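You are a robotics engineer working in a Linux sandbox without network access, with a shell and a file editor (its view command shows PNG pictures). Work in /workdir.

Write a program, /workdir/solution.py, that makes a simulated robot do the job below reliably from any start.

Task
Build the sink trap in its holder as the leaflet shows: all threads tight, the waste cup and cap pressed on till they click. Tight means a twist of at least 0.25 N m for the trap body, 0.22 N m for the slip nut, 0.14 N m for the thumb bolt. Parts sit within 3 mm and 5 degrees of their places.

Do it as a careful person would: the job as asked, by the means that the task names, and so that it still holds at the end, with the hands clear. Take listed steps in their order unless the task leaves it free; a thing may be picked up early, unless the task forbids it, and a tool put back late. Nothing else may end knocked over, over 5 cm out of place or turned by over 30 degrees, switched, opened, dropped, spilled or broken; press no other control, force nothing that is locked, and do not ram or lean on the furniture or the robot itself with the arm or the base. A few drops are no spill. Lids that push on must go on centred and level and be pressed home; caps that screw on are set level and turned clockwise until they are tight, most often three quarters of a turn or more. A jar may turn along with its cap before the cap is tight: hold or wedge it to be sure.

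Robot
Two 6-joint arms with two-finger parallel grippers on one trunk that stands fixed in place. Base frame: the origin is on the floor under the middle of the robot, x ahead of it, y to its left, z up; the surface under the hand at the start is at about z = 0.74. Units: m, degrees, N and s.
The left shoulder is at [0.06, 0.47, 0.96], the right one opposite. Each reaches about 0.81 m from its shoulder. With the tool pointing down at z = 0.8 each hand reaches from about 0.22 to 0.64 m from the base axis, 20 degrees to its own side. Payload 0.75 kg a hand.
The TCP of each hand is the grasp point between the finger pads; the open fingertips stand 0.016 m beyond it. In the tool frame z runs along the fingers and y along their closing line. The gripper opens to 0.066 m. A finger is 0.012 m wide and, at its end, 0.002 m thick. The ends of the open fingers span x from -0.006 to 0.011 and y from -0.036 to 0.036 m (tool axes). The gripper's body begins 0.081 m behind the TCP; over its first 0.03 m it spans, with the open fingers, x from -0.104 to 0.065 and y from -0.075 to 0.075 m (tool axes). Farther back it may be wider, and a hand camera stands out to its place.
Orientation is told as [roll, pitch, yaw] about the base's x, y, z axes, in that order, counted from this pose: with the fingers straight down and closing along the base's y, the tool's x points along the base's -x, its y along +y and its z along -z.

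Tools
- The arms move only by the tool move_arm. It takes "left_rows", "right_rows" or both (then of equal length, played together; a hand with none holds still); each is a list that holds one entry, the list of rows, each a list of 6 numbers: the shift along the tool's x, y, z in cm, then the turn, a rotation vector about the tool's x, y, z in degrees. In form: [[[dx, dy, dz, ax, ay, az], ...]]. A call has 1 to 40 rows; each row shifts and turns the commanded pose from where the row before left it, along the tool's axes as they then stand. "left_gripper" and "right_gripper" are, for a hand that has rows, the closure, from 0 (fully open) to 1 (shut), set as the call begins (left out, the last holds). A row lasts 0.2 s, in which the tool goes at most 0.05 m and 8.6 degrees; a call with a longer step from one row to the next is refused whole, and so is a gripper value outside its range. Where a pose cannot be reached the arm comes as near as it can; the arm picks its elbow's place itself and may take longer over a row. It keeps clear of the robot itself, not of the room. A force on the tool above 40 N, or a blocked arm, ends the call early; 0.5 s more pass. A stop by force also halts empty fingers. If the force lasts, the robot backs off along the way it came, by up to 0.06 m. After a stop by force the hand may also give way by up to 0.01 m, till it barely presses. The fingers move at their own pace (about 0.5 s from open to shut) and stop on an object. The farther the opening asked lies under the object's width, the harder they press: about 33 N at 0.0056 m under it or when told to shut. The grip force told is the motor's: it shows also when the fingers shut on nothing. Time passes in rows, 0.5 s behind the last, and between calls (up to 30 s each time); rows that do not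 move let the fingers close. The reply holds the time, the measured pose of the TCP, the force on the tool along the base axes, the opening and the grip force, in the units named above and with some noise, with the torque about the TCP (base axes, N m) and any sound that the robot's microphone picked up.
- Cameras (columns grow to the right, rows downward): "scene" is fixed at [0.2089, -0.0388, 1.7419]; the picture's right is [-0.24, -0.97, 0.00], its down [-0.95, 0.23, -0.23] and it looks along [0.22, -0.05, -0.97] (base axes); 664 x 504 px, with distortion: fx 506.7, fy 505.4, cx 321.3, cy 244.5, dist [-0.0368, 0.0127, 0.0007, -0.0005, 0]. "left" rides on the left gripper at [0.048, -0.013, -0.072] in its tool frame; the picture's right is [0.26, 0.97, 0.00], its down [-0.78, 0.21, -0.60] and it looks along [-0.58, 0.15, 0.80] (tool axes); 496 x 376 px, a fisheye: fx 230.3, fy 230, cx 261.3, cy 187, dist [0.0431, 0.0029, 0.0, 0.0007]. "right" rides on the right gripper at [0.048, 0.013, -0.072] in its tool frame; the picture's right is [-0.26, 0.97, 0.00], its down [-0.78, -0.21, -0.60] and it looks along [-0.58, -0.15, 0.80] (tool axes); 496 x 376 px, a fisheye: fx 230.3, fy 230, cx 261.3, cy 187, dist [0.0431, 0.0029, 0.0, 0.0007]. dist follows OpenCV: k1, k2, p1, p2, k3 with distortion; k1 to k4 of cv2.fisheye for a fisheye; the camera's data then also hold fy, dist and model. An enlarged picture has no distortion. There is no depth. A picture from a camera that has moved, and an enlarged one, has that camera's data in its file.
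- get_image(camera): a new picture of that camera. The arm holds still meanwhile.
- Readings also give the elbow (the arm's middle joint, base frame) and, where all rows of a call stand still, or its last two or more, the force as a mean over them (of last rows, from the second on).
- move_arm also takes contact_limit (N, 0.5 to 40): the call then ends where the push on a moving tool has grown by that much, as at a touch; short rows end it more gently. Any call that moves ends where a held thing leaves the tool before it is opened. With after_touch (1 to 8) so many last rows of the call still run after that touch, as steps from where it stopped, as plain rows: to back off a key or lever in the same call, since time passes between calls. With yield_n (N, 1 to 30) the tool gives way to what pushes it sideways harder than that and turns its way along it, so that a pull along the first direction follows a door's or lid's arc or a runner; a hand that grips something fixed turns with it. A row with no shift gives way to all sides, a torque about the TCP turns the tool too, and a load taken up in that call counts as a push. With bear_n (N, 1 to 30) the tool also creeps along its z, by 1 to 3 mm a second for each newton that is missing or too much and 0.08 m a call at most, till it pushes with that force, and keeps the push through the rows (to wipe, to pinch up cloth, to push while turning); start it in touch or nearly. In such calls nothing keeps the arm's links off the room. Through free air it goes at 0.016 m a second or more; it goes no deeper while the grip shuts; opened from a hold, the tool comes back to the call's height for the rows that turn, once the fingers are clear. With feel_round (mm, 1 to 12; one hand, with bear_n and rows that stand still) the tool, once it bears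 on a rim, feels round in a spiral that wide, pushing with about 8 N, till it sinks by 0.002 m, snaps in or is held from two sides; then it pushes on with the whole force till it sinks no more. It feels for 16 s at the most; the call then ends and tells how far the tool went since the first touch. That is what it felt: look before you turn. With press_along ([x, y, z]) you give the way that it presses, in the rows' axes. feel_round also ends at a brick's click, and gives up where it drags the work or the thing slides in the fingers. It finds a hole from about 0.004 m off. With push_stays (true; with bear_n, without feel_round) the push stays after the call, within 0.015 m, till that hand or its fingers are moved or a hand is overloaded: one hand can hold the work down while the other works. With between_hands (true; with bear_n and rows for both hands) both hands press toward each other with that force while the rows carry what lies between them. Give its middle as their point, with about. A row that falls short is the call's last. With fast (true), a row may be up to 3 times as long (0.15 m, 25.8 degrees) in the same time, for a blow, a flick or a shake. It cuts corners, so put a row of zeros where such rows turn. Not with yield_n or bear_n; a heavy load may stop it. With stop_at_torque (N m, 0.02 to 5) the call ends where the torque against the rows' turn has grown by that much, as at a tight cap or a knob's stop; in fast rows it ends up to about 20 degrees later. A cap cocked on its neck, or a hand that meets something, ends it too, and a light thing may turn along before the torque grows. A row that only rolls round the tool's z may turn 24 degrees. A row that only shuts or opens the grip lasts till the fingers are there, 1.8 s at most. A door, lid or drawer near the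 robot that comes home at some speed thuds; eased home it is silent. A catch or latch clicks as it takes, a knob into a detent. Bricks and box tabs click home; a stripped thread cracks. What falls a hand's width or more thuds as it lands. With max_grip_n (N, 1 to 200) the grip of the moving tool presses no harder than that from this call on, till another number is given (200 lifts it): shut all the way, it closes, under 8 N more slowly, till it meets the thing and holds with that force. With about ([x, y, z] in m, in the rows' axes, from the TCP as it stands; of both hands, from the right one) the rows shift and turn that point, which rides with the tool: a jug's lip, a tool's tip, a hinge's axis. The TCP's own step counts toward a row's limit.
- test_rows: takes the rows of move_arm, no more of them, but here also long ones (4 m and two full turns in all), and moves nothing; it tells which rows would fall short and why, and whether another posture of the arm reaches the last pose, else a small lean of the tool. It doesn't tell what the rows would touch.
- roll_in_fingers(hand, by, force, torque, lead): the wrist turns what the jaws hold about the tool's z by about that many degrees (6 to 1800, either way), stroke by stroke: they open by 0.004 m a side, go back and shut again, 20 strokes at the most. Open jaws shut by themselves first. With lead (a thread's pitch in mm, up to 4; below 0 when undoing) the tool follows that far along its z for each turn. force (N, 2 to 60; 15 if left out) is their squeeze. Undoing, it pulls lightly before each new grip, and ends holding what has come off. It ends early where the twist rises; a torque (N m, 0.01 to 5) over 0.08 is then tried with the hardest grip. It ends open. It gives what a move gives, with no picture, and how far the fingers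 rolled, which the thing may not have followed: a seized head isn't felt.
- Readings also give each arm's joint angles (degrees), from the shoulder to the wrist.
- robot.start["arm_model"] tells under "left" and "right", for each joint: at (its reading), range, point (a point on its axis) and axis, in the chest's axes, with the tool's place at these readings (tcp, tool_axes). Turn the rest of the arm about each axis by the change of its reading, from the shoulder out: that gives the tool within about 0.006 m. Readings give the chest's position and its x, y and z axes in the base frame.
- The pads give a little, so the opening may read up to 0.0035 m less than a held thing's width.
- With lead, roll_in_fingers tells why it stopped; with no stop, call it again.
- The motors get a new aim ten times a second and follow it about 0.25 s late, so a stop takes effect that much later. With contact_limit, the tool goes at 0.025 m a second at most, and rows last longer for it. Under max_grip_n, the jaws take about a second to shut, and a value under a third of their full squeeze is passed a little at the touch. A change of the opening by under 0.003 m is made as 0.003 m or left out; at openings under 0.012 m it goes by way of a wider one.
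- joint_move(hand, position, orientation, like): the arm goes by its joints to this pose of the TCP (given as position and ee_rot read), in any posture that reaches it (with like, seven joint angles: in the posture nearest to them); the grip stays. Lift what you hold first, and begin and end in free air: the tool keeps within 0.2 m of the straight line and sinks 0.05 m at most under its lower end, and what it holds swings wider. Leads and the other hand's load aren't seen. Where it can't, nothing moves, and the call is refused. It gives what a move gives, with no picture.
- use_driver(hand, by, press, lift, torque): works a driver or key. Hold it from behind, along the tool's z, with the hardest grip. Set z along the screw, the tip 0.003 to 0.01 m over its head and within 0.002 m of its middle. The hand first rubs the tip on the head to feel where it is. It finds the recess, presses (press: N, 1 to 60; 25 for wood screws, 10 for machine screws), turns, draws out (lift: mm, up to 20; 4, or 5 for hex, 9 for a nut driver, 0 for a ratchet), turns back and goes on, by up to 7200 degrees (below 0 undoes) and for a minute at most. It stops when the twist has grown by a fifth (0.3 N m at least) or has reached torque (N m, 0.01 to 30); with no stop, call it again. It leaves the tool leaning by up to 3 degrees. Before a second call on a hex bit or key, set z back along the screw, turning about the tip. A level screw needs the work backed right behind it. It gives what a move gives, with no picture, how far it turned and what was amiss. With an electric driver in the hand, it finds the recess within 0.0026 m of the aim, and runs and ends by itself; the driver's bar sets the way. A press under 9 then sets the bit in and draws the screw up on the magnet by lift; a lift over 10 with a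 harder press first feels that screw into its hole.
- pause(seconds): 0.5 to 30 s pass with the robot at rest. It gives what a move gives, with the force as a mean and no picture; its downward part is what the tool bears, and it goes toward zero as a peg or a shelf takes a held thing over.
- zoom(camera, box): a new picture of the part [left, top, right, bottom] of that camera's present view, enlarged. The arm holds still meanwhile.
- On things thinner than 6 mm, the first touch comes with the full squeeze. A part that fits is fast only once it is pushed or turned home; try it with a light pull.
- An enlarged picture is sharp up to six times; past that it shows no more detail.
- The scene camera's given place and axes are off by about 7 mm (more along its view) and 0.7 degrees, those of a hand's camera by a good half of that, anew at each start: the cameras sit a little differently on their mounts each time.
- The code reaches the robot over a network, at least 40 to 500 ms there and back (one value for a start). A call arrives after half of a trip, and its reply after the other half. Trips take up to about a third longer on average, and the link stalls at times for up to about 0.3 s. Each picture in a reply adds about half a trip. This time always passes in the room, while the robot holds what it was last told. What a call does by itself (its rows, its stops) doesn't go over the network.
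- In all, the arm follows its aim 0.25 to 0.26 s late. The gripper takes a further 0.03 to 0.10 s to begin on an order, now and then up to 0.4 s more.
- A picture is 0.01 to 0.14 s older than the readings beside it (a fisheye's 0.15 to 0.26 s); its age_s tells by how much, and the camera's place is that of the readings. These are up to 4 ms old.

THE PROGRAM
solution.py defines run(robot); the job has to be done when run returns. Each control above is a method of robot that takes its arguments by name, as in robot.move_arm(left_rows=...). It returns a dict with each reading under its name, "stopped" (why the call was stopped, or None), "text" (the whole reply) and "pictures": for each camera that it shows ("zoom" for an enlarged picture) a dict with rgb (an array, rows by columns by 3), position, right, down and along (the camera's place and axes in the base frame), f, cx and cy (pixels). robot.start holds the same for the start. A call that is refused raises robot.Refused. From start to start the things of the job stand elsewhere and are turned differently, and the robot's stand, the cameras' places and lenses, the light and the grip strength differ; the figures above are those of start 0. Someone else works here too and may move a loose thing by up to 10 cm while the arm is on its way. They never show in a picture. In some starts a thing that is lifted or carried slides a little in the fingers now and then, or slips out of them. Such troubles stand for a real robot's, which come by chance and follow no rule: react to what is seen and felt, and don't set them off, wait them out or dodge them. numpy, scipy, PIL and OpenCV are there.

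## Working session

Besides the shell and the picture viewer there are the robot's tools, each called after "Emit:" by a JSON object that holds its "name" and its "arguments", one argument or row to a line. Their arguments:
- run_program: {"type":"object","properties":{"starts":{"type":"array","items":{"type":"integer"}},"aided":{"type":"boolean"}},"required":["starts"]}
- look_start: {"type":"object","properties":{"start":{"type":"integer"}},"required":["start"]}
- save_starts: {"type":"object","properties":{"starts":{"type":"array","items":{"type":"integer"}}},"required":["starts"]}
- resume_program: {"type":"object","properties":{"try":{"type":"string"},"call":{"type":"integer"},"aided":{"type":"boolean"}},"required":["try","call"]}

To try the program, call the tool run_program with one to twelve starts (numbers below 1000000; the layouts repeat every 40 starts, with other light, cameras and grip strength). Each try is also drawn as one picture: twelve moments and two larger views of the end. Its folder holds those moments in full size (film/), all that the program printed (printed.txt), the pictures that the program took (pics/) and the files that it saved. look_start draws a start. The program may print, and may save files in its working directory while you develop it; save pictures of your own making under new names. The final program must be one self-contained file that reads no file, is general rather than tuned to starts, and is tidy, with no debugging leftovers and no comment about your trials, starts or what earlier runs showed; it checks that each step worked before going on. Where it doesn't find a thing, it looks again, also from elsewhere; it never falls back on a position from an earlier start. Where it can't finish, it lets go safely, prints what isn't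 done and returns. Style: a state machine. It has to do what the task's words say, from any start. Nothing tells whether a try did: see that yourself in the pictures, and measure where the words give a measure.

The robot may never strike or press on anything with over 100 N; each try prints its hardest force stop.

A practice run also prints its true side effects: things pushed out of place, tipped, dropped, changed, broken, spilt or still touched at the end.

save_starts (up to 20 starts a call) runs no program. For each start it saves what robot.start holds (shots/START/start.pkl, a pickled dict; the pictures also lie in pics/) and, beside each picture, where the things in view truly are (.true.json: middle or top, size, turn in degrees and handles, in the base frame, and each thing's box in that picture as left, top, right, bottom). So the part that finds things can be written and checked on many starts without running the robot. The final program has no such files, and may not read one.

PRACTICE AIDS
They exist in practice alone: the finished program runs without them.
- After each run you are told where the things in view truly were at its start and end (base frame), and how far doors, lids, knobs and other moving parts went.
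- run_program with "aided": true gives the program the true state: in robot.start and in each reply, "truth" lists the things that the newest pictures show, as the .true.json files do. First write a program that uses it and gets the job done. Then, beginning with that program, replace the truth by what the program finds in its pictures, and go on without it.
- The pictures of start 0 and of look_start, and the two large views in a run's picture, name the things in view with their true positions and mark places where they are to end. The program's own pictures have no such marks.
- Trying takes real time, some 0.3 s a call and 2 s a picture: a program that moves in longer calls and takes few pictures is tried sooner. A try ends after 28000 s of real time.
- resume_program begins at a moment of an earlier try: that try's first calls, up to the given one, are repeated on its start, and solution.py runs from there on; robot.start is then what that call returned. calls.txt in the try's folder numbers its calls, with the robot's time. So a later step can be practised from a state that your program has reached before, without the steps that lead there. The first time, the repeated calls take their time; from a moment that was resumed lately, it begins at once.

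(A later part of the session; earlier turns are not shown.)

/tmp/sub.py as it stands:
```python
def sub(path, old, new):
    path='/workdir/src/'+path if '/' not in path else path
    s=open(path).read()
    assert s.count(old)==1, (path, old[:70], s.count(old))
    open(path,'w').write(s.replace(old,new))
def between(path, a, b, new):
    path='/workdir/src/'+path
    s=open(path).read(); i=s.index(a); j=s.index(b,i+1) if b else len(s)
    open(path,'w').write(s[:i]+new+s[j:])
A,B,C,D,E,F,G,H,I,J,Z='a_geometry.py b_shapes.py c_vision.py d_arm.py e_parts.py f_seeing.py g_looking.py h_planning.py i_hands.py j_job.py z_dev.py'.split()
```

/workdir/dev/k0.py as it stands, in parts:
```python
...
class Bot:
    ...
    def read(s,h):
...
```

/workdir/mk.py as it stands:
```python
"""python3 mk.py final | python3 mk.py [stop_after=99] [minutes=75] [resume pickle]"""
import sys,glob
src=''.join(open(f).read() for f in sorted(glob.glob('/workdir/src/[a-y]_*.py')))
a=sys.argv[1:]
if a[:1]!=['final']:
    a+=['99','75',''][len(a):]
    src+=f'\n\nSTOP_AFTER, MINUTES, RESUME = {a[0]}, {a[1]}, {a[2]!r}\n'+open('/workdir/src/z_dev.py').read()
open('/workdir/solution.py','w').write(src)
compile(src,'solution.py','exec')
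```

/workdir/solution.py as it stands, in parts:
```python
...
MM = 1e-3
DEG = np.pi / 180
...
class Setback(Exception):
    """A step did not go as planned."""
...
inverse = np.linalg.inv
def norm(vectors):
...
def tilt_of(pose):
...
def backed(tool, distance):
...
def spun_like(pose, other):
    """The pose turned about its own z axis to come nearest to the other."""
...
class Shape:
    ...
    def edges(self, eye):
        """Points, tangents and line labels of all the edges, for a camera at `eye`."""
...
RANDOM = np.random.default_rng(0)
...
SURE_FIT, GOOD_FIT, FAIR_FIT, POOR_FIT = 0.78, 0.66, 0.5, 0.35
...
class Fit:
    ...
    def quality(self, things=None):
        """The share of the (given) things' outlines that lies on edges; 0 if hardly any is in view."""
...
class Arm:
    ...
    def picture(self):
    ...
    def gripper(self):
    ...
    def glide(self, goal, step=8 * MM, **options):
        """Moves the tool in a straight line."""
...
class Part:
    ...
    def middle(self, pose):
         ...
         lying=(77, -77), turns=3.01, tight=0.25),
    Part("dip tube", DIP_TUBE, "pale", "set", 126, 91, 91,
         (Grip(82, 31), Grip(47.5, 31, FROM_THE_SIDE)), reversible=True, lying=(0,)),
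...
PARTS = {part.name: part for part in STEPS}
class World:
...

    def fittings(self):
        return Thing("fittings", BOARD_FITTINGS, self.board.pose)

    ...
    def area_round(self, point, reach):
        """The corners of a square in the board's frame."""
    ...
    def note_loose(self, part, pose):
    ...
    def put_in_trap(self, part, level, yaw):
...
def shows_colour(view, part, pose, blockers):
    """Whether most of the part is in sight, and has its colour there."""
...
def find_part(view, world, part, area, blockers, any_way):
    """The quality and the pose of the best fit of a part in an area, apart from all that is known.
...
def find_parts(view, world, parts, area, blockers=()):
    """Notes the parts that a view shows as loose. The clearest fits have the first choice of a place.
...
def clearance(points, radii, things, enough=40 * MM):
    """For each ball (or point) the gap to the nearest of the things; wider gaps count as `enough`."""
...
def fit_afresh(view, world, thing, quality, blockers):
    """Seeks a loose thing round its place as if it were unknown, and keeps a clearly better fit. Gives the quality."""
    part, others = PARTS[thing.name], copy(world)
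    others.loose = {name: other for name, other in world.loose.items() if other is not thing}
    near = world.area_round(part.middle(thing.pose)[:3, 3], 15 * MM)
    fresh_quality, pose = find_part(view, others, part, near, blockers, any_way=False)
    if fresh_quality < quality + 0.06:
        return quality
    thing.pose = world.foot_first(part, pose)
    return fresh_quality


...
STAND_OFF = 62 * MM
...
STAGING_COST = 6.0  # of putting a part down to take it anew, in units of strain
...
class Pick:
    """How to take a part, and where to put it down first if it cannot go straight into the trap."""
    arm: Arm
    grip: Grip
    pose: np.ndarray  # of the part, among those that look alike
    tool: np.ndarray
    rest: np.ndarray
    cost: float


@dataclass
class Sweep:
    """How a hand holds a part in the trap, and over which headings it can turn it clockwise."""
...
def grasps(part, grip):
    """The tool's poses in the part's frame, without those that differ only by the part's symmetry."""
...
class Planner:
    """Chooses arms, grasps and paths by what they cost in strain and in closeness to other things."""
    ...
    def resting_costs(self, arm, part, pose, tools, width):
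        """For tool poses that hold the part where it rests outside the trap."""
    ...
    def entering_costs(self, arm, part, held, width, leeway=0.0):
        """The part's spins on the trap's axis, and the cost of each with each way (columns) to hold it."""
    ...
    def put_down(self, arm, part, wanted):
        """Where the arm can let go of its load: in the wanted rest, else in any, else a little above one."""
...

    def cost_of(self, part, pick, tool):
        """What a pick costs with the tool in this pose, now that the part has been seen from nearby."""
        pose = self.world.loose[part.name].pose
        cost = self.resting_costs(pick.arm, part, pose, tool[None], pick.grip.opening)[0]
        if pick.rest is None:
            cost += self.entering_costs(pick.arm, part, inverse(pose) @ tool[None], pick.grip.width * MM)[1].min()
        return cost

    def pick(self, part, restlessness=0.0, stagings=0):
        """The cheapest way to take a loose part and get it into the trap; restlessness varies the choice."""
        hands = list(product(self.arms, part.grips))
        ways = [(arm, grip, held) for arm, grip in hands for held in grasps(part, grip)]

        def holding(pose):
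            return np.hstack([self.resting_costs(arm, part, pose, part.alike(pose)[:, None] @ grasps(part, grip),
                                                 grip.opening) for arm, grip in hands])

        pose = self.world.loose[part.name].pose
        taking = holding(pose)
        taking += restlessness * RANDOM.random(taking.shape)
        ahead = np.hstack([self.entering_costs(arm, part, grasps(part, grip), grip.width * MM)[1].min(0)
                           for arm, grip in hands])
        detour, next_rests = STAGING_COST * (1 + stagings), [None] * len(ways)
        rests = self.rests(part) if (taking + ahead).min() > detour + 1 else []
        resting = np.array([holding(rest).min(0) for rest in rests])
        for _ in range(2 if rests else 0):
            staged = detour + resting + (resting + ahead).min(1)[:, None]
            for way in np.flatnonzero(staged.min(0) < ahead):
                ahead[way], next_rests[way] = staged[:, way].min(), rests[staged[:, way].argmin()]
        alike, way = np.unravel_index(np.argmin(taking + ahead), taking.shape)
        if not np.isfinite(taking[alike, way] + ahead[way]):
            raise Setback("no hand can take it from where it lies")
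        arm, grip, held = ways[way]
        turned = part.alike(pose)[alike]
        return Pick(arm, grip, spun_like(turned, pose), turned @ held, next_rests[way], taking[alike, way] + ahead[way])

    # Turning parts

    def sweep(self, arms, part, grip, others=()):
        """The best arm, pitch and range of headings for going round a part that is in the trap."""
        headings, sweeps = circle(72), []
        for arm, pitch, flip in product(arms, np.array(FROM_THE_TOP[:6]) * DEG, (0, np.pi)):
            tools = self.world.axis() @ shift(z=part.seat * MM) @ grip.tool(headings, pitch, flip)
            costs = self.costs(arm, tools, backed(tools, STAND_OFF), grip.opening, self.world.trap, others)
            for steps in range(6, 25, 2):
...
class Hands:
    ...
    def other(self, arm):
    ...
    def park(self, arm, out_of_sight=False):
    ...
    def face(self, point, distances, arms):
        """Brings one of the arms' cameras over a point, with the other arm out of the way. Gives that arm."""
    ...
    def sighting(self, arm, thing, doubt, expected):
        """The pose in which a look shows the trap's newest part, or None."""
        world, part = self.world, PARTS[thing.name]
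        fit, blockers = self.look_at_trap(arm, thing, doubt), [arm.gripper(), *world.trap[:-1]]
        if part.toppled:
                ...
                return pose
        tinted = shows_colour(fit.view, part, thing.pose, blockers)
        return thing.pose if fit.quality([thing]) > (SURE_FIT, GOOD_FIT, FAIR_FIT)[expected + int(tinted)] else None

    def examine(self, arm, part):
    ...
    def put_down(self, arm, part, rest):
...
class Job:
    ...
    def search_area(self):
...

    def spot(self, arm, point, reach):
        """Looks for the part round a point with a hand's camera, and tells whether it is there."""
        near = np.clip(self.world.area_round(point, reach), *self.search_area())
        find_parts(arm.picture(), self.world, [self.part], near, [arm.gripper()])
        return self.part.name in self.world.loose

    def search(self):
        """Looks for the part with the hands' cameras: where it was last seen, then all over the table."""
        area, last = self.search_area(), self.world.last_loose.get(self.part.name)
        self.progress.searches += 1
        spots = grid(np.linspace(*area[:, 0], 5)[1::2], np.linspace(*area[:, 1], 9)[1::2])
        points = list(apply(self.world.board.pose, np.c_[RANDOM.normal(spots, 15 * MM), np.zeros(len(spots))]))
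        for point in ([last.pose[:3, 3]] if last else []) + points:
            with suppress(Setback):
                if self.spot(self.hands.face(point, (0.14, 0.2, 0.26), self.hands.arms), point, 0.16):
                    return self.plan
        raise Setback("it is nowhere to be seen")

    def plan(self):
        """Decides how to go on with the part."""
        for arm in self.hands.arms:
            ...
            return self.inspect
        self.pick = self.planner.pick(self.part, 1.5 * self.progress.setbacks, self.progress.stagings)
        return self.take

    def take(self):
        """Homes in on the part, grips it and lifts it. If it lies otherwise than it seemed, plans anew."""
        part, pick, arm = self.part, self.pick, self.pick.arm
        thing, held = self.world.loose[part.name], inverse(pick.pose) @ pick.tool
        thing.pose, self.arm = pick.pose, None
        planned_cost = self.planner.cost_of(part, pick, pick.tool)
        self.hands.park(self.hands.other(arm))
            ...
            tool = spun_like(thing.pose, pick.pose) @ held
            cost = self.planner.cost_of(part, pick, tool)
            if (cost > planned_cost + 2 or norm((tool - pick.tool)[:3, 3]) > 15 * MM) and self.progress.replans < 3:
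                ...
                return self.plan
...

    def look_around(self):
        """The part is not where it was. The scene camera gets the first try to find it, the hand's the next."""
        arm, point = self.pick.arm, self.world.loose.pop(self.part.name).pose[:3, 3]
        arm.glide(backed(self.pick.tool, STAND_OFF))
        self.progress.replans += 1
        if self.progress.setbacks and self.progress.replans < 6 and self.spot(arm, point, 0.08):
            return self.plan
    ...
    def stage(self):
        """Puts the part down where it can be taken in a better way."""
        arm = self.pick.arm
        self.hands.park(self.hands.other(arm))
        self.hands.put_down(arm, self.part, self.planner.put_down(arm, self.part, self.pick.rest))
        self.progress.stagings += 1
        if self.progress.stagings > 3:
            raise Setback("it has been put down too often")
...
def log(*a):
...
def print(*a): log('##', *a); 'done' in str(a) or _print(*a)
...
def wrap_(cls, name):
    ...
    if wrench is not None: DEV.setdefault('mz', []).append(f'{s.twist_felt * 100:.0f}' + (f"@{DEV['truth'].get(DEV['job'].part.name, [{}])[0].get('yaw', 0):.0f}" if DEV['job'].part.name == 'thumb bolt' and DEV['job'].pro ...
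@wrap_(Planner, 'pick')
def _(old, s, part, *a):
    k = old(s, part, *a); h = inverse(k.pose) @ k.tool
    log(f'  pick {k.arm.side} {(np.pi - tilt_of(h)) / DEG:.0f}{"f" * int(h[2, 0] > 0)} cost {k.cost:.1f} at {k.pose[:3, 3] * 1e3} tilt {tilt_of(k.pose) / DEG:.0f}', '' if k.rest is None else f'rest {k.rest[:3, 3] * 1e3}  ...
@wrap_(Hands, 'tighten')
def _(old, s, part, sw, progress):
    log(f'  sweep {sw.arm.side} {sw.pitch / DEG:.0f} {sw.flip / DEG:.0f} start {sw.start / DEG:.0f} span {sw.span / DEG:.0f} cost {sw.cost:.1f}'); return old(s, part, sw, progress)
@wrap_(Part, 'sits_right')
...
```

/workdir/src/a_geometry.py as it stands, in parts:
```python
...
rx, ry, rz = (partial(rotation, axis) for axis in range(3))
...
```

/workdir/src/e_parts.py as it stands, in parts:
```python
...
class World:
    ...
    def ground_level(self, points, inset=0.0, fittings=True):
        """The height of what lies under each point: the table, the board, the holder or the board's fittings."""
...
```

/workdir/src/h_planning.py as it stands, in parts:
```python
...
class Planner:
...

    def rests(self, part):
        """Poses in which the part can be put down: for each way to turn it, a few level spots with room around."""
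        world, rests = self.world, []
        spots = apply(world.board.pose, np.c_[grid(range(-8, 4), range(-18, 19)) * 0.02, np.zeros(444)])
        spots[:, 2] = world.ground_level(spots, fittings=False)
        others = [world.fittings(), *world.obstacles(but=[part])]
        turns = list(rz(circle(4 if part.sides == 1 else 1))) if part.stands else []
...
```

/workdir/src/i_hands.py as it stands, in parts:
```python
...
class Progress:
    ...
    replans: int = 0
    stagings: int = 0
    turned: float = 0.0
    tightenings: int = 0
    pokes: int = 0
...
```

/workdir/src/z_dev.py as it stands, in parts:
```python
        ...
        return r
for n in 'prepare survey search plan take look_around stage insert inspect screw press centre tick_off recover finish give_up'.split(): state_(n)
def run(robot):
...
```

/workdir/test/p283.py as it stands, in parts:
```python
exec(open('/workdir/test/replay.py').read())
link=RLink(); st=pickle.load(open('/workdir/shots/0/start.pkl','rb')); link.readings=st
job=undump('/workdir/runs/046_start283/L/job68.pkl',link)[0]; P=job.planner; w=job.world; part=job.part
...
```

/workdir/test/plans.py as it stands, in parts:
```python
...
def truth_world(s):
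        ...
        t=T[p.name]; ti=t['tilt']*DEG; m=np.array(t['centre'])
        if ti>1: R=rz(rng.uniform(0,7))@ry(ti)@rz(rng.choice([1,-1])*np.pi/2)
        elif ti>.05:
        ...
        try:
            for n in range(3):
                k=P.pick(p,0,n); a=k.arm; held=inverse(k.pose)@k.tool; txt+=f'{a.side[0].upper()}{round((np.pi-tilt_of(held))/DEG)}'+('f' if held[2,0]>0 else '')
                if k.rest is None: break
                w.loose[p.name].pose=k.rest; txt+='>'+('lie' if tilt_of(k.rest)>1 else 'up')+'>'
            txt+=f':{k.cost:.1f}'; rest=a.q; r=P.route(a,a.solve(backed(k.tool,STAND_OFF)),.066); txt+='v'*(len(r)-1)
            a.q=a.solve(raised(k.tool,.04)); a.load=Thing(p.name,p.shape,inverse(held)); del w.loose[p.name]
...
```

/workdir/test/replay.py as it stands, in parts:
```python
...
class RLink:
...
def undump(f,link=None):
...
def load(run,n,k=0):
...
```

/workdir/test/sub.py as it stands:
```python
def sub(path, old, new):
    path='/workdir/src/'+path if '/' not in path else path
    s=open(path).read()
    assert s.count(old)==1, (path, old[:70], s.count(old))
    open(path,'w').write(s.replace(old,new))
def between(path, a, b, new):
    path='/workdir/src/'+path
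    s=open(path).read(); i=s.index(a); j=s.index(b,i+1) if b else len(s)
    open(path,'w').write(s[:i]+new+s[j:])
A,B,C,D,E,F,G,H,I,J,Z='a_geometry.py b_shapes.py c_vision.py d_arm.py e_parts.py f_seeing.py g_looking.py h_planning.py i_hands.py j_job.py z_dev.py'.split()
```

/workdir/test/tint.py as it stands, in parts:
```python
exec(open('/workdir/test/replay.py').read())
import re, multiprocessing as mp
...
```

```bash
cd /workdir; cp -r src /tmp/src_046; python3 - <<'EOF'
exec(open('test/sub.py').read())
sub(H,'''    """How to take a part, and where to put it down first if it cannot go straight into the trap."""
    arm: Arm
''','''    """How to take a part, and where to put it down if it does not go straight into the trap."""
    part: Part
    arm: Arm
''')
sub(H,'''    def cost_of(self, part, pick, tool):
        """What a pick costs with the tool in this pose, now that the part has been seen from nearby."""
        pose = self.world.loose[part.name].pose
''','''    def cost_of(self, pick, tool):
        """What a pick costs with the tool in this pose, now that the part has been seen from nearby."""
        part, pose = pick.part, self.world.loose[pick.part.name].pose
''')
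between(H,'    def pick(self','    # Turning parts','''    def pick(self, part, restlessness=0.0, stagings=0, away_from=None):
        """The cheapest way to take a loose part and get it into the trap, or None; restlessness varies the choice.

        With a point to get it away from, the part has to be put down on the way.
        """
        hands = list(product(self.arms, part.grips))
        ways = [(arm, grip, held) for arm, grip in hands for held in grasps(part, grip)]

        def holding(pose):
            return np.hstack([self.resting_costs(arm, part, pose, part.alike(pose)[:, None] @ grasps(part, grip),
                                                 grip.opening) for arm, grip in hands])

        pose = self.world.loose[part.name].pose
        taking = holding(pose)
        taking += restlessness * RANDOM.random(taking.shape)
        if not np.isfinite(taking.min()):
            return None
        entering = np.hstack([self.entering_costs(arm, part, grasps(part, grip), grip.width * MM)[1].min(0)
                              for arm, grip in hands])
        ahead, next_rests = entering + (0 if away_from is None else np.inf), [None] * len(ways)
        detour = STAGING_COST * (1 + stagings)
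        rests = self.rests(part) if (taking + ahead).min() > detour + 1 else []
        rests = [rest for rest in rests if away_from is None or norm(rest[:3, 3] - away_from) > 0.17]
        resting = np.array([holding(rest).min(0) for rest in rests])
        for _ in range(2 if rests else 0):
            staged = detour + resting + (resting + np.minimum(entering, ahead)).min(1)[:, None]
            for way in np.flatnonzero(staged.min(0) < ahead):
                ahead[way], next_rests[way] = staged[:, way].min(), rests[staged[:, way].argmin()]
        alike, way = np.unravel_index(np.argmin(taking + ahead), taking.shape)
        (arm, grip, held), turned = ways[way], part.alike(pose)[alike]
        if not np.isfinite(taking[alike, way] + ahead[way]):
            return None
        return Pick(part, arm, grip, spun_like(turned, pose), turned @ held, next_rests[way])

    def clearing(self, part):
        """A pick that takes away the neighbour which keeps the hands from a part, or None."""
        world = self.world
        point = part.middle(world.loose[part.name].pose)[:3, 3]
        neighbours = list(world.without(part).loose.values())
        for thing in sorted(neighbours, key=lambda thing: clearance(point, 0, [thing], enough=1.0))[:3]:
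            if Planner(world.without(thing), self.arms).pick(part):
                pick = self.pick(PARTS[thing.name], away_from=point)
                if pick:
                    return pick
        return None

''')
sub(H,'''    rest: np.ndarray
    cost: float


@dataclass
class Sweep''','''    rest: np.ndarray


@dataclass
class Sweep''')
sub(E,'''    def fittings(self):''','''    def without(self, gone):
        """The world as it would be without a loose part."""
        world = copy(self)
        world.loose = {name: thing for name, thing in self.loose.items() if name != gone.name}
        return world

    def fittings(self):''')
sub(G,'''    part, others = PARTS[thing.name], copy(world)
    others.loose = {name: other for name, other in world.loose.items() if other is not thing}
''','''    part = PARTS[thing.name]
''')
sub(G,'find_part(view, others, part','find_part(view, world.without(thing), part')
sub(J,'''        self.pick = self.planner.pick(self.part, 1.5 * self.progress.setbacks, self.progress.stagings)
        return self.take
''','''        self.pick = (self.planner.pick(self.part, 1.5 * self.progress.setbacks, self.progress.stagings)
                     or self.planner.clearing(self.part))
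        if not self.pick:
            raise Setback("no hand can take it from where it lies")
        return self.take
''')
sub(J,'''        """Homes in on the part, grips it and lifts it. If it lies otherwise than it seemed, plans anew."""
        part, pick, arm = self.part, self.pick, self.pick.arm
        thing, held = self.world.loose[part.name], inverse(pick.pose) @ pick.tool
''','''        """Homes in on a part, grips it and lifts it. If it lies otherwise than it seemed, plans anew."""
        pick, arm = self.pick, self.pick.arm
        thing, held = self.world.loose[pick.part.name], inverse(pick.pose) @ pick.tool
''')
sub(J,'self.planner.cost_of(part, pick, pick.tool)','self.planner.cost_of(pick, pick.tool)')
sub(J,'self.planner.cost_of(part, pick, tool)','self.planner.cost_of(pick, tool)')
sub(J,'''    def spot(self, arm, point, reach):
        """Looks for the part round a point with a hand's camera, and tells whether it is there."""
        near = np.clip(self.world.area_round(point, reach), *self.search_area())
        find_parts(arm.picture(), self.world, [self.part], near, [arm.gripper()])
        return self.part.name in self.world.loose
''','''    def spot(self, arm, part, point, reach):
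        """Looks for a part round a point with a hand's camera, and tells whether it is there."""
        near = np.clip(self.world.area_round(point, reach), *self.search_area())
        find_parts(arm.picture(), self.world, [part], near, [arm.gripper()])
        return part.name in self.world.loose
''')
sub(J,'''        """Looks for the part with the hands' cameras: where it was last seen, then all over the table."""
        area, last = self.search_area(), self.world.last_loose.get(self.part.name)
        self.progress.searches += 1
''','''        """Looks for the part with the hands' cameras: where it was last seen, then all over the table.

        A ring that stays lost is replaced by the other one, and sought again when that one's turn comes.
        """
        area, last = self.search_area(), self.world.last_loose.get(self.part.name)
        twins = [thing for thing in self.world.loose.values() if thing.shape is self.part.shape]
        if twins and self.progress.searches > 1:
            self.world.note_loose(self.part, self.world.loose.pop(twins[0].name).pose)
            return self.plan
        self.progress.searches += 1
''')
sub(J,'self.spot(self.hands.face(point, (0.14, 0.2, 0.26), self.hands.arms), point, 0.16)','self.spot(self.hands.face(point, (0.14, 0.2, 0.26), self.hands.arms), self.part, point, 0.16)')
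sub(J,'''        arm, point = self.pick.arm, self.world.loose.pop(self.part.name).pose[:3, 3]
        arm.glide(backed(self.pick.tool, STAND_OFF))
''','''        arm, part = self.pick.arm, self.pick.part
        point = self.world.loose.pop(part.name).pose[:3, 3]
        arm.glide(backed(self.pick.tool, STAND_OFF))
''')
sub(J,'self.spot(arm, point, 0.08)','self.spot(arm, part, point, 0.08)')
sub(J,'''        """Puts the part down where it can be taken in a better way."""
        arm = self.pick.arm
        self.hands.park(self.hands.other(arm))
        self.hands.put_down(arm, self.part, self.planner.put_down(arm, self.part, self.pick.rest))
        self.progress.stagings += 1
        if self.progress.stagings > 3:''','''        """Puts a part down where it can be taken in a better way, or where it is out of the way."""
        arm, part = self.pick.arm, self.pick.part
        self.hands.park(self.hands.other(arm))
        self.hands.put_down(arm, part, self.planner.put_down(arm, part, self.pick.rest))
        self.progress.stagings += 1
        if self.progress.stagings > 4:''')
sub(I,'''        tinted = shows_colour(fit.view, part, thing.pose, blockers)
        return thing.pose if fit.quality([thing]) > (SURE_FIT, GOOD_FIT, FAIR_FIT)[expected + int(tinted)] else None
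''','''        bars = (GOOD_FIT, FAIR_FIT) if shows_colour(fit.view, part, thing.pose, blockers) else (np.inf, SURE_FIT)
        return thing.pose if fit.quality([thing]) > bars[expected] else None
''')
sub(I,'''        """The pose in which a look shows the trap's newest part, or None."""''','''        """The pose in which a look shows the trap's newest part, or None. Other parts' rims can pass for its edges."""''')
between(Z,"@wrap_(Planner, 'pick')","@wrap_(Hands, 'tighten')",'''@wrap_(Planner, 'pick')
def _(old, s, part, *a, **kw):
    k = old(s, part, *a, **kw)
    if not k: log('  pick', part.name, 'none'); return k
    h = inverse(k.pose) @ k.tool
    log(f'  pick {part.name} {k.arm.side} {(np.pi - tilt_of(h)) / DEG:.0f}{"f" * int(h[2, 0] > 0)} at {k.pose[:3, 3] * 1e3} tilt {tilt_of(k.pose) / DEG:.0f}', '' if k.rest is None else f'rest {k.rest[:3, 3] * 1e3} {tilt_of(k.rest) / DEG:.0f}'); return k
''')
EOF
grep -n "pick\.cost\|k\.cost" src/*.py; python3 mk.py final && python3 test/lint.py | tail -3; awk 'length>120' solution.py
cat > test/p281.py <<'EOF'
exec(open('/workdir/test/replay.py').read())
link=RLink(); st=pickle.load(open('/workdir/shots/0/start.pkl','rb')); link.readings=st
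job=undump('/workdir/runs/046_start281/L/job81.pkl',link)[0]; P=job.planner; w=job.world; part=job.part; job.pick=None
for n in range(4):
    t0=time.process_time(); job.plan(); k=job.pick; h=inverse(k.pose)@k.tool
    print(k.part.name,k.arm.side,round((np.pi-tilt_of(h))/DEG),k.pose[:3,3],P.cost_of(k,k.tool),None if k.rest is None else (k.rest[:3,3],tilt_of(k.rest)/DEG),time.process_time()-t0)
    if k.rest is None: break
    w.note_loose(k.part,k.rest); job.progress.stagings+=1
w.put_in_trap(part,part.seat*MM,np.pi); del w.loose[part.name]; k=P.pick(PARTS['dip tube']); print(k.arm.side,P.cost_of(k,k.tool),k.rest)
EOF
python3 test/p281.py
```

```text
unused globals []
unused methods []
unknown attrs []
dip tube left 36 [0.44 0.2  0.75] 0.018505754107832836 (array([ 0.39, -0.01,  0.75]), np.float64(0.0)) 8.831498298
trap body left 112 [0.49 0.22 0.78] 0.8318912700705644 (array([0.41, 0.21, 0.78]), np.float64(90.0)) 6.672040863000001
trap body right 52 [0.41 0.21 0.78] 3.1509863763232433 None 0.5824715289999993
right 0.08194283915758502 None
```

```bash
cd /workdir; python3 - <<'EOF'
exec(open('test/sub.py').read())
sub(H,'''        With a point to get it away from, the part has to be put down on the way.''','''        With points to get it away from, the part has to be put down on the way.''')
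sub(H,'norm(rest[:3, 3] - away_from) > 0.17]','norm(rest[:3, 3] - away_from).min() > 0.17]')
sub(H,'self.pick(PARTS[thing.name], away_from=point)','self.pick(PARTS[thing.name], away_from=[point, world.holder.pose[:3, 3]])')
s=open('test/plans.py').read()
s=s.replace('''                k=P.pick(p,0,n); a=k.arm;''','''                k=P.pick(p,0,n) or P.clearing(p)
                if not k: raise Setback('no pick')
                a=k.arm;''').replace("for n in range(3):","for n in range(4):")
s=s.replace("w.loose[p.name].pose=k.rest; txt+=","w.loose[k.part.name].pose=k.rest; txt+=('' if k.part is p else ' CLEAR '+k.part.name)+")
s=s.replace("txt+=f':{k.cost:.1f}'","txt+=f':{P.cost_of(k,k.tool):.1f}'")
s=s.replace("if ti>1: R=rz(rng.uniform(0,7))@ry(ti)@rz(rng.choice([1,-1])*np.pi/2)","if ti>1: sg=rng.choice([1,-1]); R=rz(t['yaw']*DEG-sg*np.pi/2)@ry(np.pi/2 if p.sides==1 else ti)@rz(sg*77*DEG)")
open('test/plans.py','w').write(s)
EOF
python3 test/p281.py; (python3 test/plans.py $(seq 0 2 39) > /tmp/pa.txt 2>&1 &  python3 test/plans.py $(seq 1 2 39) > /tmp/pb.txt 2>&1; wait); sort -n /tmp/pa.txt /tmp/pb.txt | cut -c1-330
```

```text
dip tube left 44 [0.44 0.2  0.75] 0.19773555207544993 (array([0.37, 0.1 , 0.76]), np.float64(90.0)) 8.903221396000001
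trap body left 80 [0.49 0.22 0.78] 0.1915658674173261 (array([0.31, 0.35, 0.77]), np.float64(90.0)) 6.963425023999999
trap body left 44 [0.31 0.35 0.77] 18.897701182906737 None 0.622315025999999
left 0.6184746989788137 None
0 [ 50 -12] 19s cup R36:0.8w|rin R36:0.0vw|bod L52>up>R36:0.1w [R28 120 3.0]|tub R36:0.0w|was R28:0.1vw|nut R36:0.0w [R28 120 3.0]|cup R36:0.0w|rin R36:0.0ww|str R36:0.0ww|bol L124>lie>R52:0.6vww H80 [R44 100 4.4]|cap R28:0.1w
1 [50 -2] 17s cup L36:0.1|rin L36:0.0vw|bod L90>lie>R68f:4.7w [R36 100 4.2]|tub L44:0.4w|was L36:0.3w|nut L36:0.4w [R36 90 4.2]|cup R36:0.1w|rin R36:0.1w|str R36:0.1ww|bol R68f:3.6w H68 [R44 70 5.6]|cap R36:0.2w
2 [55 -2] 8s cup L52:1.4w|rin L36:0.9w|bod L44:1.6w [R44 80 5.5]|tub L44:1.2w|was R44:0.5w|nut R44:0.6w [R44 80 5.5]|cup R44:0.5ww|rin R44:0.5ww|str R44:0.6ww|bol R52:0.8ww H68f [R52 60 7.7]|cap R44:1.2ww
3 [50 -6] 11s cup L52:1.5w|rin R36:0.1vw|bod L44:1.5w [R36 120 3.2]|tub L52:1.3w|was L44:1.0w|nut R36:0.1w [R36 120 3.2]|cup R36:0.0w|rin R36:0.0ww|str R36:0.0ww|bol L124f>lie>R52:0.7vww H80f [R44 110 3.7]|cap R36:0.0ww
4 [50 -2] 9s cup L36:0.1w|rin L36:0.0w|bod L36:0.3w [R36 100 4.2]|tub L44:0.4w|was R36:0.0vww|nut R36:0.1w [R36 90 4.2]|cup R36:0.1w|rin R36:0.1w|str R36:0.2w|bol R68:2.1vw H68 [R44 70 5.6]|cap R36:0.2w
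5 [50 -2] 9s cup L36:0.1|rin L36:0.0vw|bod L44:2.2w [R36 100 4.2]|tub L44:0.4w|was L36:0.7w|nut R36:0.1w [R36 90 4.2]|cup R36:0.1w|rin R36:0.1w|str R36:0.1ww|bol L52:0.9ww H68 [R44 70 5.6]|cap R36:0.2vww
6 [45 -6] 17s cup L36:0.1w|rin L36:0.0vw|bod L100>lie>R60f:2.9w [R28 120 3.0]|tub L44:0.4w|was R36:0.1vw|nut R20:0.5vww [R28 120 3.0]|cup R36:0.0w|rin R36:0.0ww|str R36:0.0w|bol R60:1.1ww H68f [R44 110 3.7]|cap R36:0.0ww
7 [ 45 -12] 12s cup R36:0.1w|rin R36:0.0w|bod L52:5.3ww [R28 120 3.0]|tub R36:0.0w|was R36:0.0vww|nut R28:0.1vww [R28 120 3.0]|cup R36:0.0w|rin R36:0.0ww|str R36:0.0w|bol L68f>lie>R52:1.5vw H68f [R36 90 4.3]|cap R28:0.1w
8 [45  4] 10s cup L36:0.0|rin L36:0.0w|bod L36:0.0w [L28 120 3.1]|tub L36:0.0w|was L36:0.1vw|nut L36:0.0w [L28 120 3.2]|cup R36:0.1w|rin R36:0.1w|str R36:0.2ww|bol R52:0.8ww H68f [L44 100 4.0]|cap R36:0.3w
9 [45 -6] 18s cup L36:0.1|rin L36:0.0w|bod L100>lie>R52:0.6w [R28 120 3.0]|tub R36:0.0w|was R28:0.1vvww|nut R36:0.1vww [R28 120 3.0]|cup R36:0.0w|rin R36:0.0ww|str R36:0.0w|bol R68:2.2vvww H68f [R44 110 3.7]|cap R36:0.0w
10 [45 -6] 17s cup L36:0.1|rin L36:0.0w|bod L68>lie>L44:1.4w [R28 120 3.0]|tub R36:0.0w|was R36:0.1vww|nut R28:0.1vww [R28 120 3.0]|cup R36:0.0w|rin R36:0.0ww|str R36:0.0w|bol L68f:4.0ww H68f [R44 110 3.7]|cap R28:0.1w
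11 [50  4] 16s cup L36:0.0w|rin L36:0.0w|bod L52f>up>L36:0.0w [L36 110 3.6]|tub L36:0.0w|was L36:0.3vw|nut L36:0.0vw [L36 110 3.7]|cup R44:0.5w|rin R44:0.5w|str R44:0.6ww|bol R52:0.7ww H68f [L44 80 5.0]|cap R44:1.0ww
12 [45 -2] 19s cup L36:0.0w|rin L36:0.0w|bod L100>lie>L52:0.8w [R36 120 3.2]|tub L36:0.0w|was L36:0.5w|nut L36:0.0ww [R36 120 3.2]|cup R36:0.0w|rin R36:0.0w|str R36:0.0ww|bol R90>lie>R52:0.6ww H68 [L44 100 4.3]|cap R28:0.2w
13 [50 -2] 10s cup L36:0.1w|rin L36:0.0w|bod L68:5.3w [R36 100 4.2]|tub R36:0.0w|was R36:0.1vw|nut R36:0.0w [R36 90 4.2]|cup R36:0.1w|rin R36:0.1w|str R36:0.2w|bol R124f>lie>R52:0.8ww H68 [R44 70 5.6]|cap R36:0.2ww
14 [ 50 -12] 15s cup R36:0.8w|rin R36:0.0w|bod L90>lie>R60f:2.9ww [R28 120 3.0]|tub L60:2.7ww|was R36:0.0vvww|nut R36:0.0w [R28 120 3.0]|cup R36:0.0w|rin R36:0.0ww|str R36:0.0w|bol L60:3.3w H80 [R44 100 4.4]|cap R36:0.2w
15 [45 -6] 17s cup L36:0.1|rin L36:0.0vw|bod L112f>lie>L52:2.3w [R28 120 3.0]|tub L44:0.4w|was R36:0.2vvw|nut R28:0.1vww [R28 120 3.0]|cup R36:0.0ww|rin R36:0.0ww|str R36:0.0w|bol R68:2.6w H68f [R44 110 3.7]|cap R36:0.0w
16 [50 -6] 9s cup L44:1.1w|rin R36:0.1vw|bod L44:2.1w [R36 120 3.2]|tub L52:1.3w|was R28:0.1vw|nut R36:0.0w [R36 120 3.2]|cup R36:0.0w|rin R36:0.0ww|str R44:0.3w|bol R68:4.7ww H80f [R44 110 3.7]|cap R36:0.1w
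17 [45 -6] 9s cup L36:0.1|rin L36:0.0w|bod L44:4.3w [R28 120 3.0]|tub R36:0.0w|was R36:0.1vw|nut L44:0.7ww [R28 120 3.0]|cup R36:0.0w|rin R36:0.0ww|str R36:0.0w|bol L68f:4.9ww H68f [R44 110 3.7]|cap R28:0.1w
18 [50 -2] 9s cup L36:0.0w|rin L36:0.0w|bod L68:2.3w [R36 100 4.2]|tub L52:0.6ww|was L36:0.5w|nut L36:0.4w [R36 90 4.2]|cup R36:0.1ww|rin R36:0.1w|str R44:0.3w|bol R60:1.3ww H68 [R44 70 5.6]|cap R36:0.8w
19 [ 50 -12] 25s cup R36:0.8w|rin R36:0.0w|bod L112>lie>R44f>up>R36:0.0ww [R28 120 3.0]|tub L60f:4.1w|was R36:0.1vww|nut R36:0.0vww [R28 120 3.0]|cup R36:0.0w|rin R36:0.0ww|str R36:0.0ww|bol R80f>lie>R68:2.3vvw H80 [R44 100 4.4]|cap R28:0.1w
20 [45 -6] 10s cup L36:0.1w|rin L36:0.0w|bod L68:3.2w [R28 120 3.0]|tub R36:0.0w|was R36:0.1vvw|nut R20:0.5vw [R28 120 3.0]|cup R36:0.0w|rin R36:0.0ww|str R36:0.0ww|bol R68:2.7vww H68f [R44 110 3.7]|cap R28:0.1w
21 [50 -2] 15s cup L36:0.1|rin L36:0.0w|bod L68>up>R36:0.1ww [R36 100 4.2]|tub L44:0.4w|was R36:0.1w|nut R36:0.0vw [R36 90 4.2]|cup R36:0.1w|rin R36:0.1w|str R36:0.1ww|bol L52:1.0w H68 [R44 70 5.6]|cap R36:0.2w
22 [45 -6] 11s cup L36:0.0w|rin L36:0.0vww|bod L60f:3.6w [R28 120 3.0]|tub R36:0.0w|was L44:0.4ww|nut R36:0.0ww [R28 120 3.0]|cup R36:0.0w|rin R36:0.0ww|str R36:0.0w|bol L112>lie>L52:0.8ww H68f [R44 110 3.7]|cap R36:0.3w
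23 [ 50 -12] 16s cup R36:0.3w|rin R28:0.1w|bod L112f>lie>R52f:2.7vww [R28 120 3.0]|tub R36:0.0w|was R28:0.1w|nut R36:0.0ww [R28 120 3.0]|cup R36:0.0ww|rin R36:0.0ww|str R36:0.0ww|bol R60f:3.9w H80 [R44 100 4.4]|cap R36:0.0ww
24 [50 -2] 15s cup L36:0.1|rin L36:0.0vw|bod L44>up>R36:0.1ww [R36 100 4.2]|tub L44:0.4w|was R36:0.2vw|nut L36:0.4w [R36 90 4.2]|cup R36:0.1w|rin R36:0.1w|str R36:0.2w|bol R52:0.8ww H68 [R44 70 5.6]|cap R36:0.4w
25 [ 50 -12] 16s cup R44:1.2w|rin R36:0.0w|bod L44>up>R36:0.0w [R28 120 3.0]|tub L60:2.7w|was R36:0.5vvw|nut R28:0.1vww [R28 120 3.0]|cup R36:0.0w|rin R36:0.0ww|str R36:0.0ww|bol R52:0.6ww H80 [R44 100 4.4]|cap R36:0.2w
26 [55  4] 10s cup L36:0.0|rin L36:0.0w|bod L36:0.3w [L44 100 5.1]|tub L44:0.4w|was L36:0.3w|nut L44:0.8vw [L44 90 5.0]|cup R52:1.6w|rin R52:1.5w|str R52:1.3w|bol R124>lie>L52:0.8w H80 [L44 70 6.1]|cap R52:2.1ww
27 [ 45 -16] 17s cup R36:0.0|rin R36:0.0w|bod R90f>lie>R44:0.5w [R28 120 3.1]|tub R36:0.0w|was R28:0.1w|nut R36:0.0vw [R28 120 3.1]|cup R36:0.0ww|rin R36:0.0w|str R36:0.1ww|bol R60:1.2ww H80f [R36 120 3.1]|cap R28:0.1w
28 [50 -2] 9s cup L36:0.1|rin L36:0.0w|bod L68:2.5w [R36 100 4.2]|tub L44:0.4w|was L36:0.3w|nut R36:0.0vw [R36 90 4.2]|cup R36:0.1ww|rin R36:0.1w|str R36:0.1w|bol R52:1.1ww H68 [R44 70 5.6]|cap R36:0.2w
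29 [50 -2] 15s cup L36:0.1|rin L36:0.0w|bod L124>lie>L52:1.5w [R36 100 4.2]|tub L44:0.4w|was L36:0.3w|nut R36:0.1ww [R36 90 4.2]|cup R36:0.1w|rin R36:0.1w|str R36:0.1ww|bol L68:2.5ww H68 [R44 70 5.6]|cap R36:0.2w
30 [50 -2] 17s cup L36:0.1|rin L36:0.0vw|bod L90>lie>R68f:4.7w [R36 100 4.2]|tub L44:0.4w|was R36:0.0w|nut L36:0.6w [R36 90 4.2]|cup R36:0.1w|rin R36:0.1w|str R36:0.1w|bol R112f>lie>R52:0.8ww H68 [R44 70 5.6]|cap R36:0.5w
31 [ 55 -12] 15s cup R52:2.3ww|rin R36:0.0w|bod L60f>up>R36:0.0w [R36 120 3.3]|tub R36:0.5w|was L36>up>R36:0.0w|nut R36:0.0ww [R36 120 3.3]|cup R36:0.0w|rin R36:0.0w|str R36:0.0ww|bol R60:1.2ww H80f [R44 80 4.9]|cap R36:0.0w
32 [50 -6] 8s cup L44:0.8w|rin R36:0.1vw|bod L44:1.5w [R36 120 3.2]|tub R36:0.2w|was R36:0.0ww|nut R36:0.1w [R36 120 3.2]|cup R36:0.0w|rin R36:0.0ww|str R36:0.0ww|bol R52:0.8ww H80f [R44 110 3.7]|cap R36:0.5ww
33 [50 -2] 15s cup L36:0.0w|rin L36:0.0w|bod L124f>lie>L52:1.5w [R36 100 4.2]|tub R36:0.0w|was R36:0.4w|nut R36:0.1w [R36 90 4.2]|cup R36:0.1w|rin R36:0.1w|str R36:0.1ww|bol L68:2.5ww H68 [R44 70 5.6]|cap R36:0.2w
34 [45 -2] 16s cup L36:0.0|rin L36:0.0w|bod L60f>up>L36:0.0w [R36 120 3.2]|tub L36:0.0w|was L36:0.0ww|nut R36:0.0w [R36 120 3.2]|cup R36:0.0w|rin R36:0.0w|str R36:0.0ww|bol L52:4.7w H68 [L44 100 4.3]|cap R36:0.0w
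35 [45 -6] 15s cup L36:0.1|rin R36:0.0ww|bod L112f>lie>R52f:4.3w [R28 120 3.0]|tub R36:0.0w|was L44:0.5w|nut R28:0.1vww [R28 120 3.0]|cup R36:0.0w|rin R36:0.0ww|str R36:0.0ww|bol R60:1.1ww H68f [R44 110 3.7]|cap R28:0.1w
36 [ 50 -12] 17s cup R36:0.8w|rin R28:0.1vw|bod L36f>up>R28:0.1w [R28 120 3.0]|tub R36:0.0w|was R36:0.0vw|nut R36:0.2w [R28 120 3.0]|cup R36:0.0w|rin R36:0.0ww|str R36:0.0w|bol R112>lie>L60:3.2w H80 [R44 100 4.4]|cap R28:0.1w
37 [50 -2] 14s cup L36:0.1|rin L36:0.0w|bod L52>up>L36:0.3w [R36 100 4.2]|tub L44:0.4w|was L36:0.3w|nut R36:0.1vww [R36 90 4.2]|cup R36:0.1w|rin R36:0.1w|str R36:0.2w|bol R52:0.8ww H68 [R44 70 5.6]|cap R44:0.2ww
38 [45 -2] 18s cup L36:0.0w|rin L36:0.0vww|bod L44>up>R36:0.0ww [R36 120 3.2]|tub L36:0.0w|was L36:0.4w|nut R36:0.0w [R36 120 3.2]|cup R36:0.0w|rin R36:0.0w|str R36:0.0w|bol R124f>lie>L52:0.7w H68 [L44 100 4.3]|cap R36:0.3w
39 [ 50 -12] 15s cup R36:0.8w|rin R36:0.0w|bod R44f>up>R36:0.0ww [R28 120 3.0]|tub R44:0.7w|was R36:0.0vw|nut R36:0.1vw [R28 120 3.0]|cup R36:0.0w|rin R36:0.0ww|str R36:0.1w|bol L60:4.9w H80 [R44 100 4.4]|cap R36:0.0ww
```

```bash
cd /workdir; python3 - <<'EOF'
exec(open('test/sub.py').read())
sub(H,'''    def rests(self, part):
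''','''    def rests(self, part, away_from=()):
''')
sub(H,'''        spots[:, 2] = world.ground_level(spots, fittings=False)
        others =''','''        for point in away_from:
            spots = spots[norm(spots - point) > 0.16]
        spots[:, 2] = world.ground_level(spots, fittings=False)
        others =''')
sub(H,'stagings=0, away_from=None):','stagings=0, away_from=()):')
sub(H,'entering + (0 if away_from is None else np.inf)','entering + (np.inf if away_from else 0)')
sub(H,'''        rests = self.rests(part) if (taking + ahead).min() > detour + 1 else []
        rests = [rest for rest in rests if away_from is None or norm(rest[:3, 3] - away_from).min() > 0.17]
''','''        rests = self.rests(part, away_from) if (taking + ahead).min() > detour + 1 else []
''')
sub(J,'''        self.pick = (self.planner.pick(self.part, 1.5 * self.progress.setbacks, self.progress.stagings)
                     or self.planner.clearing(self.part))
        if not self.pick:
''','''        self.pick = self.planner.pick(self.part, 1.5 * self.progress.setbacks, self.progress.stagings)
        return self.take if self.pick else self.make_room

    def make_room(self):
        """No hand gets at the part, so the neighbour that is in the way has to go elsewhere."""
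        self.progress.clearings += 1
        self.pick = self.planner.clearing(self.part) if self.progress.clearings < 7 else None
        if not self.pick:
''')
sub(J,'''        self.progress.stagings += 1
        if self.progress.stagings > 4:''','''        self.progress.stagings += part is self.part
        if self.progress.stagings > 3:''')
sub(I,'''    stagings: int = 0
''','''    stagings: int = 0
    clearings: int = 0
''')
sub(Z,"search plan take","search plan make_room take")
s=open('test/p281.py').read()
s=s.replace("job.plan(); k=job.pick","nx=job.plan(); nx==job.make_room and nx(); k=job.pick").replace("job.progress.stagings+=1","job.progress.stagings+=k.part is part")
open('test/p281.py','w').write(s)
EOF
python3 test/p281.py;  for t in body nut bolt; do python3 test/twists.py 046 $t | cut -c1-200; done; python3 test/boltturn.py 046 | cut -c1-160
```

```text
dip tube left 36 [0.44 0.2  0.75] 0.018505754107832836 (array([ 0.37, -0.11,  0.75]), np.float64(0.0)) 8.979062373
trap body left 112 [0.49 0.22 0.78] 0.8318912700705644 (array([0.41, 0.21, 0.78]), np.float64(90.0)) 6.296386963
trap body right 52 [0.41 0.21 0.78] 3.1509863763232433 None 0.5889535429999988
right 0.08194283915758502 None
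tart280 ||  right 28 8 7 9 9 10 7 8 9 [0 0 3 7 6 -1 4 7 5 3 6 9 -2 26 42]@-90/1095
tart281 
tart282 ||  right 44 3 9 7 5 5 5 6 9 6 7 3 [3 1 3 6 3 4 3 8 5 2 8 4 25]@-85/1108 [34 42]@-90/1122
tart283 ||  right 36 6 9 11 7 6 7 7 8 7 [-1 1 1 6 4 11 19 24 33 45]@-85/1094
tart284 ||  right 36 -2 4 -2 1 3 0 2 2 2 -2 [7 -1 4 -2 8 5 1 6 14 27 49]@-91/1108
tart285 ||  right 36 5 7 4 9 5 6 6 10 9 7 [0 0 6 6 4 8 8 1 10 23 37 65]@-93/1115
tart286 ||  right 28 -3 -5 -3 1 -3 2 0 1 [0 4 5 4 2 10 8 2 6 3 4 2 5 7 32 30 60]@-90/1108
tart289 ||  right 28 6 2 4 3 6 5 8 5 [7 -2 5 6 9 7 1 5 6 2 9 8 7 15 33 51]@-92/1102
tart290 ||  right 28 3 4 4 -1 10 3 -2 1 [-1 6 1 5 6 3 8 -1 7 3 6 1 8 13 29 31 53]@-91/1108
tart294 ||  right 28 4 6 10 5 11 8 7 10 [11 8 6 0 5 6 5 6 8 4 10 1 3 19 45]@-90/1095
tart295 ||  right 28 2 -1 5 -1 2 1 5 5 [3 4 7 2 15 5 2 1 1 4 9 3 2 4 25 60]@-92/1102
tart298 ||  right 36 10 11 5 5 11 11 7 10 7 7 [6 8 5 4 4 3 5 5 9 21 41]@-90/1108
tart280 ||  right 28 4 -2 2 -4 -1 -2 3 -1 [-3 0 5 3 2 4 10 7 5 9 -1 2 12 21 43]@-125/1095
tart281 
tart282 ||  right 44 5 -2 6 3 3 7 4 4 7 11 5 [6 11 14 0 9 0 3 11 10 24 39]@-93/1101
tart283 ||  right 36 1 2 -3 4 1 2 0 1 3 [11 2 7 -1 4 1 0 14 21 56]@117/1094
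tart284 ||  right 36 2 -1 3 3 4 1 0 3 4 4 [5 1 1 3 1 7 -1 6 14 25 47]@-140/1108
tart285 ||  right 36 2 4 4 3 1 8 4 2 2 3 [-1 7 -3 9 1 7 2 5 23 45]@-108/1102
tart286 ||  right 28 5 4 3 7 6 5 11 9 [7 2 2 6 9 2 3 5 4 10 2 4 2 18 32 54]@117/1102
tart289 ||  right 28 5 6 4 2 7 5 4 4 [5 6 5 2 7 8 3 7 -1 -1 6 5 8 11 28 38]@-92/1102
tart290 ||  right 28 4 6 4 5 5 5 7 9 [4 8 3 6 7 5 7 1 8 4 1 5 5 9 27 52]@-109/1102
tart294 ||  right 28 16 [3 6 5 3 6 -1 9 5 8 0 6 9 8 12 7 5 2 13]@65/275 [1 6 4 7 8 1 5 7 1 0 4 6 8 7 3 8 1 6]@-54/395 [-2]@-174/515 [3]@67/635 [0]@-53/755 [-1]@-172/875 [-3]@68/995 [-1 -1 -2 4 2 1 6 2
tart295 ||  right 28 5 3 3 2 1 -1 -1 2 [5 1 4 1 4 3 4 4 9 0 7 7 6 2 24 44]@71/1102
tart298 ||  right 36 2 3 0 1 4 0 -1 0 1 1 [-1 8 4 5 3 5 7 3 14 36]@-17/1102
tart280 ||  right 36 6 4 7 7 2 1 1 0 1 2 5 0 -2 5 4 [-8 2 8 2 5 10 14 18 17 16 13 26 19]@-2/1774
tart281 
tart282 ||  right 44 7 4 7 5 9 [6 1 3 2 1 6 -3 -1 7]@-154/395 [-2]@147/455 [3]@87/515 [2]@29/575 [2]@-32/635 [5]@-91/695 [4]@-151/755 [3]@150/815 [0]@90/875 [3]@31/935 [3]@-29/995 [1]@-88/1055 ||  rig
tart283 ||  right 44 2 1 3 4 0 1 -3 3 0 2 3 -4 0 0 8 -4 [-3 -1 -2 -3 5 0 4 3 0 -3 -1 2 8 16 2]@-154/1735 [5 6 4 8 15 7 14 19 17 25 17 23]@146/1815
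tart284 ||  right 44 4 6 3 1 8 6 5 3 3 6 5 3 6 9 [3 2 5 1 0 1 -1 -1 1 -5 2 3]@78/1235 [-2]@0/1315 [-2]@-79/1395 [0]@-157/1475 [-1]@124/1555 [0]@46/1635 [2 0 7 1 0 2 1 1 3 1 2 9]@-34/1715 [-1 2 5 3 2 7
tart285 ||  right 44 2 -3 -1 -2 -2 1 -3 -3 -2 1 3 1 -2 -6 -4 -2 2 -1 1 -2 [-3 4 1 1 2 3 3 0 2 -1 2 -1]@72/1715 [-6 4 -2 3 12 9 13 9 10 16 17 16]@8/1795 [5 16 16 20 10 15 19 12 10 22 19]@-3/1868
tart286 ||  right 44 2 5 1 3 4 0 2 0 3 2 2 4 0 0 -1 -1 [3 3 4 4 1 6 1 -2 1 4 5 10 10 11 11]@-3/1735 [16 15 15 17 16 17 25]@-31/1782
tart289 ||  right 44 0 -1 -2 1 -5 -2 -1 2 -4 -6 -5 -3 -1 -4 -4 [1 3 2 5 10 6 8 8 11 17 18 20 19 15 12 17]@-117/1795
tart290 ||  right 36 10 [2 6 7 2 -3 1 11 3 6 2 2 4 6]@-86/215 [1]@-174/305 [-1]@97/395 [1]@8/485 [4]@-81/575 [3 3 6 2 -6 1 14 7 6 2 2 3 6]@-170/665 [1]@100/755 [1]@11/845 [-1]@-79/935 [1]@-169/1025 [-
tart294 ||  right 44 4 0 3 3 3 7 4 1 3 3 7 4 4 1 -1 0 7 3 [1 1 1 1 3 2 4 2 5 5 6 4 5]@112/1745 [10 12 12 13 25 19 23]@66/1793
tart295 ||  right 44 1 3 0 5 0 1 3 3 2 2 1 1 1 3 3 [3 7 4 6 4 2 9 13 6 5 10 14 23 18 25]@-39/1788
tart298 ||  right 44 5 3 6 8 1 6 2 5 6 1 5 4 4 4 3 3 4 3 1 4 [2 -1 -2 1 1 3 1 2 3 2 5 3]@37/1715 [3 3 2 6 5 4 15 13 16 9 15 25]@-36/1795 [13 15 8 8 19 14 13 3 13 11 9 17]@-41/1875 [9 17 17 12 15 23]@-
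tart280 total 1775.0 grip 33.4 1680:-8 1695:5 1710:4 1725:12 1740:18 1755:18 1770:19
tart282 total 1770.0 grip 33.5 1665:2 1680:-0 1695:1 1710:6 1725:10 1740:11 1755:15
tart283 total 1780.0 grip 27.0 1665:4 1680:-2 1695:3 1710:9 1725:5 1740:10 1755:17 1770:22
tart284 total 1775.0 grip 33.0 1665:2 1680:6 1695:2 1710:2 1725:7 1740:10 1755:16 1770:20
tart285 total 1771.0 grip 33.3 1665:1 1680:0 1695:-1 1710:0 1725:10 1740:13 1755:14 1770:16
tart286 total 1773.0 grip 30.6 1665:4 1680:3 1695:-0 1710:4 1725:10 1740:13 1755:16 1770:25
tart289 total 1770.0 grip 33.2 1680:2 1695:4 1710:8 1725:8 1740:15 1755:18 1770:14
tart290 total 1765.0 grip 33.9 1665:-0 1680:5 1695:6 1710:7 1725:12 1740:19 1755:16
tart294 total 1780.0 grip 33.4 1665:2 1680:3 1695:4 1710:6 1725:4 1740:11 1755:17 1770:21
tart295 total 1762.0 grip 29.3 1665:3 1680:6 1695:5 1710:6 1725:8 1740:16 1755:22
tart298 total 1772.0 grip 31.2 1665:2 1680:4 1695:3 1710:4 1725:8 1740:14 1755:14 1770:13
```

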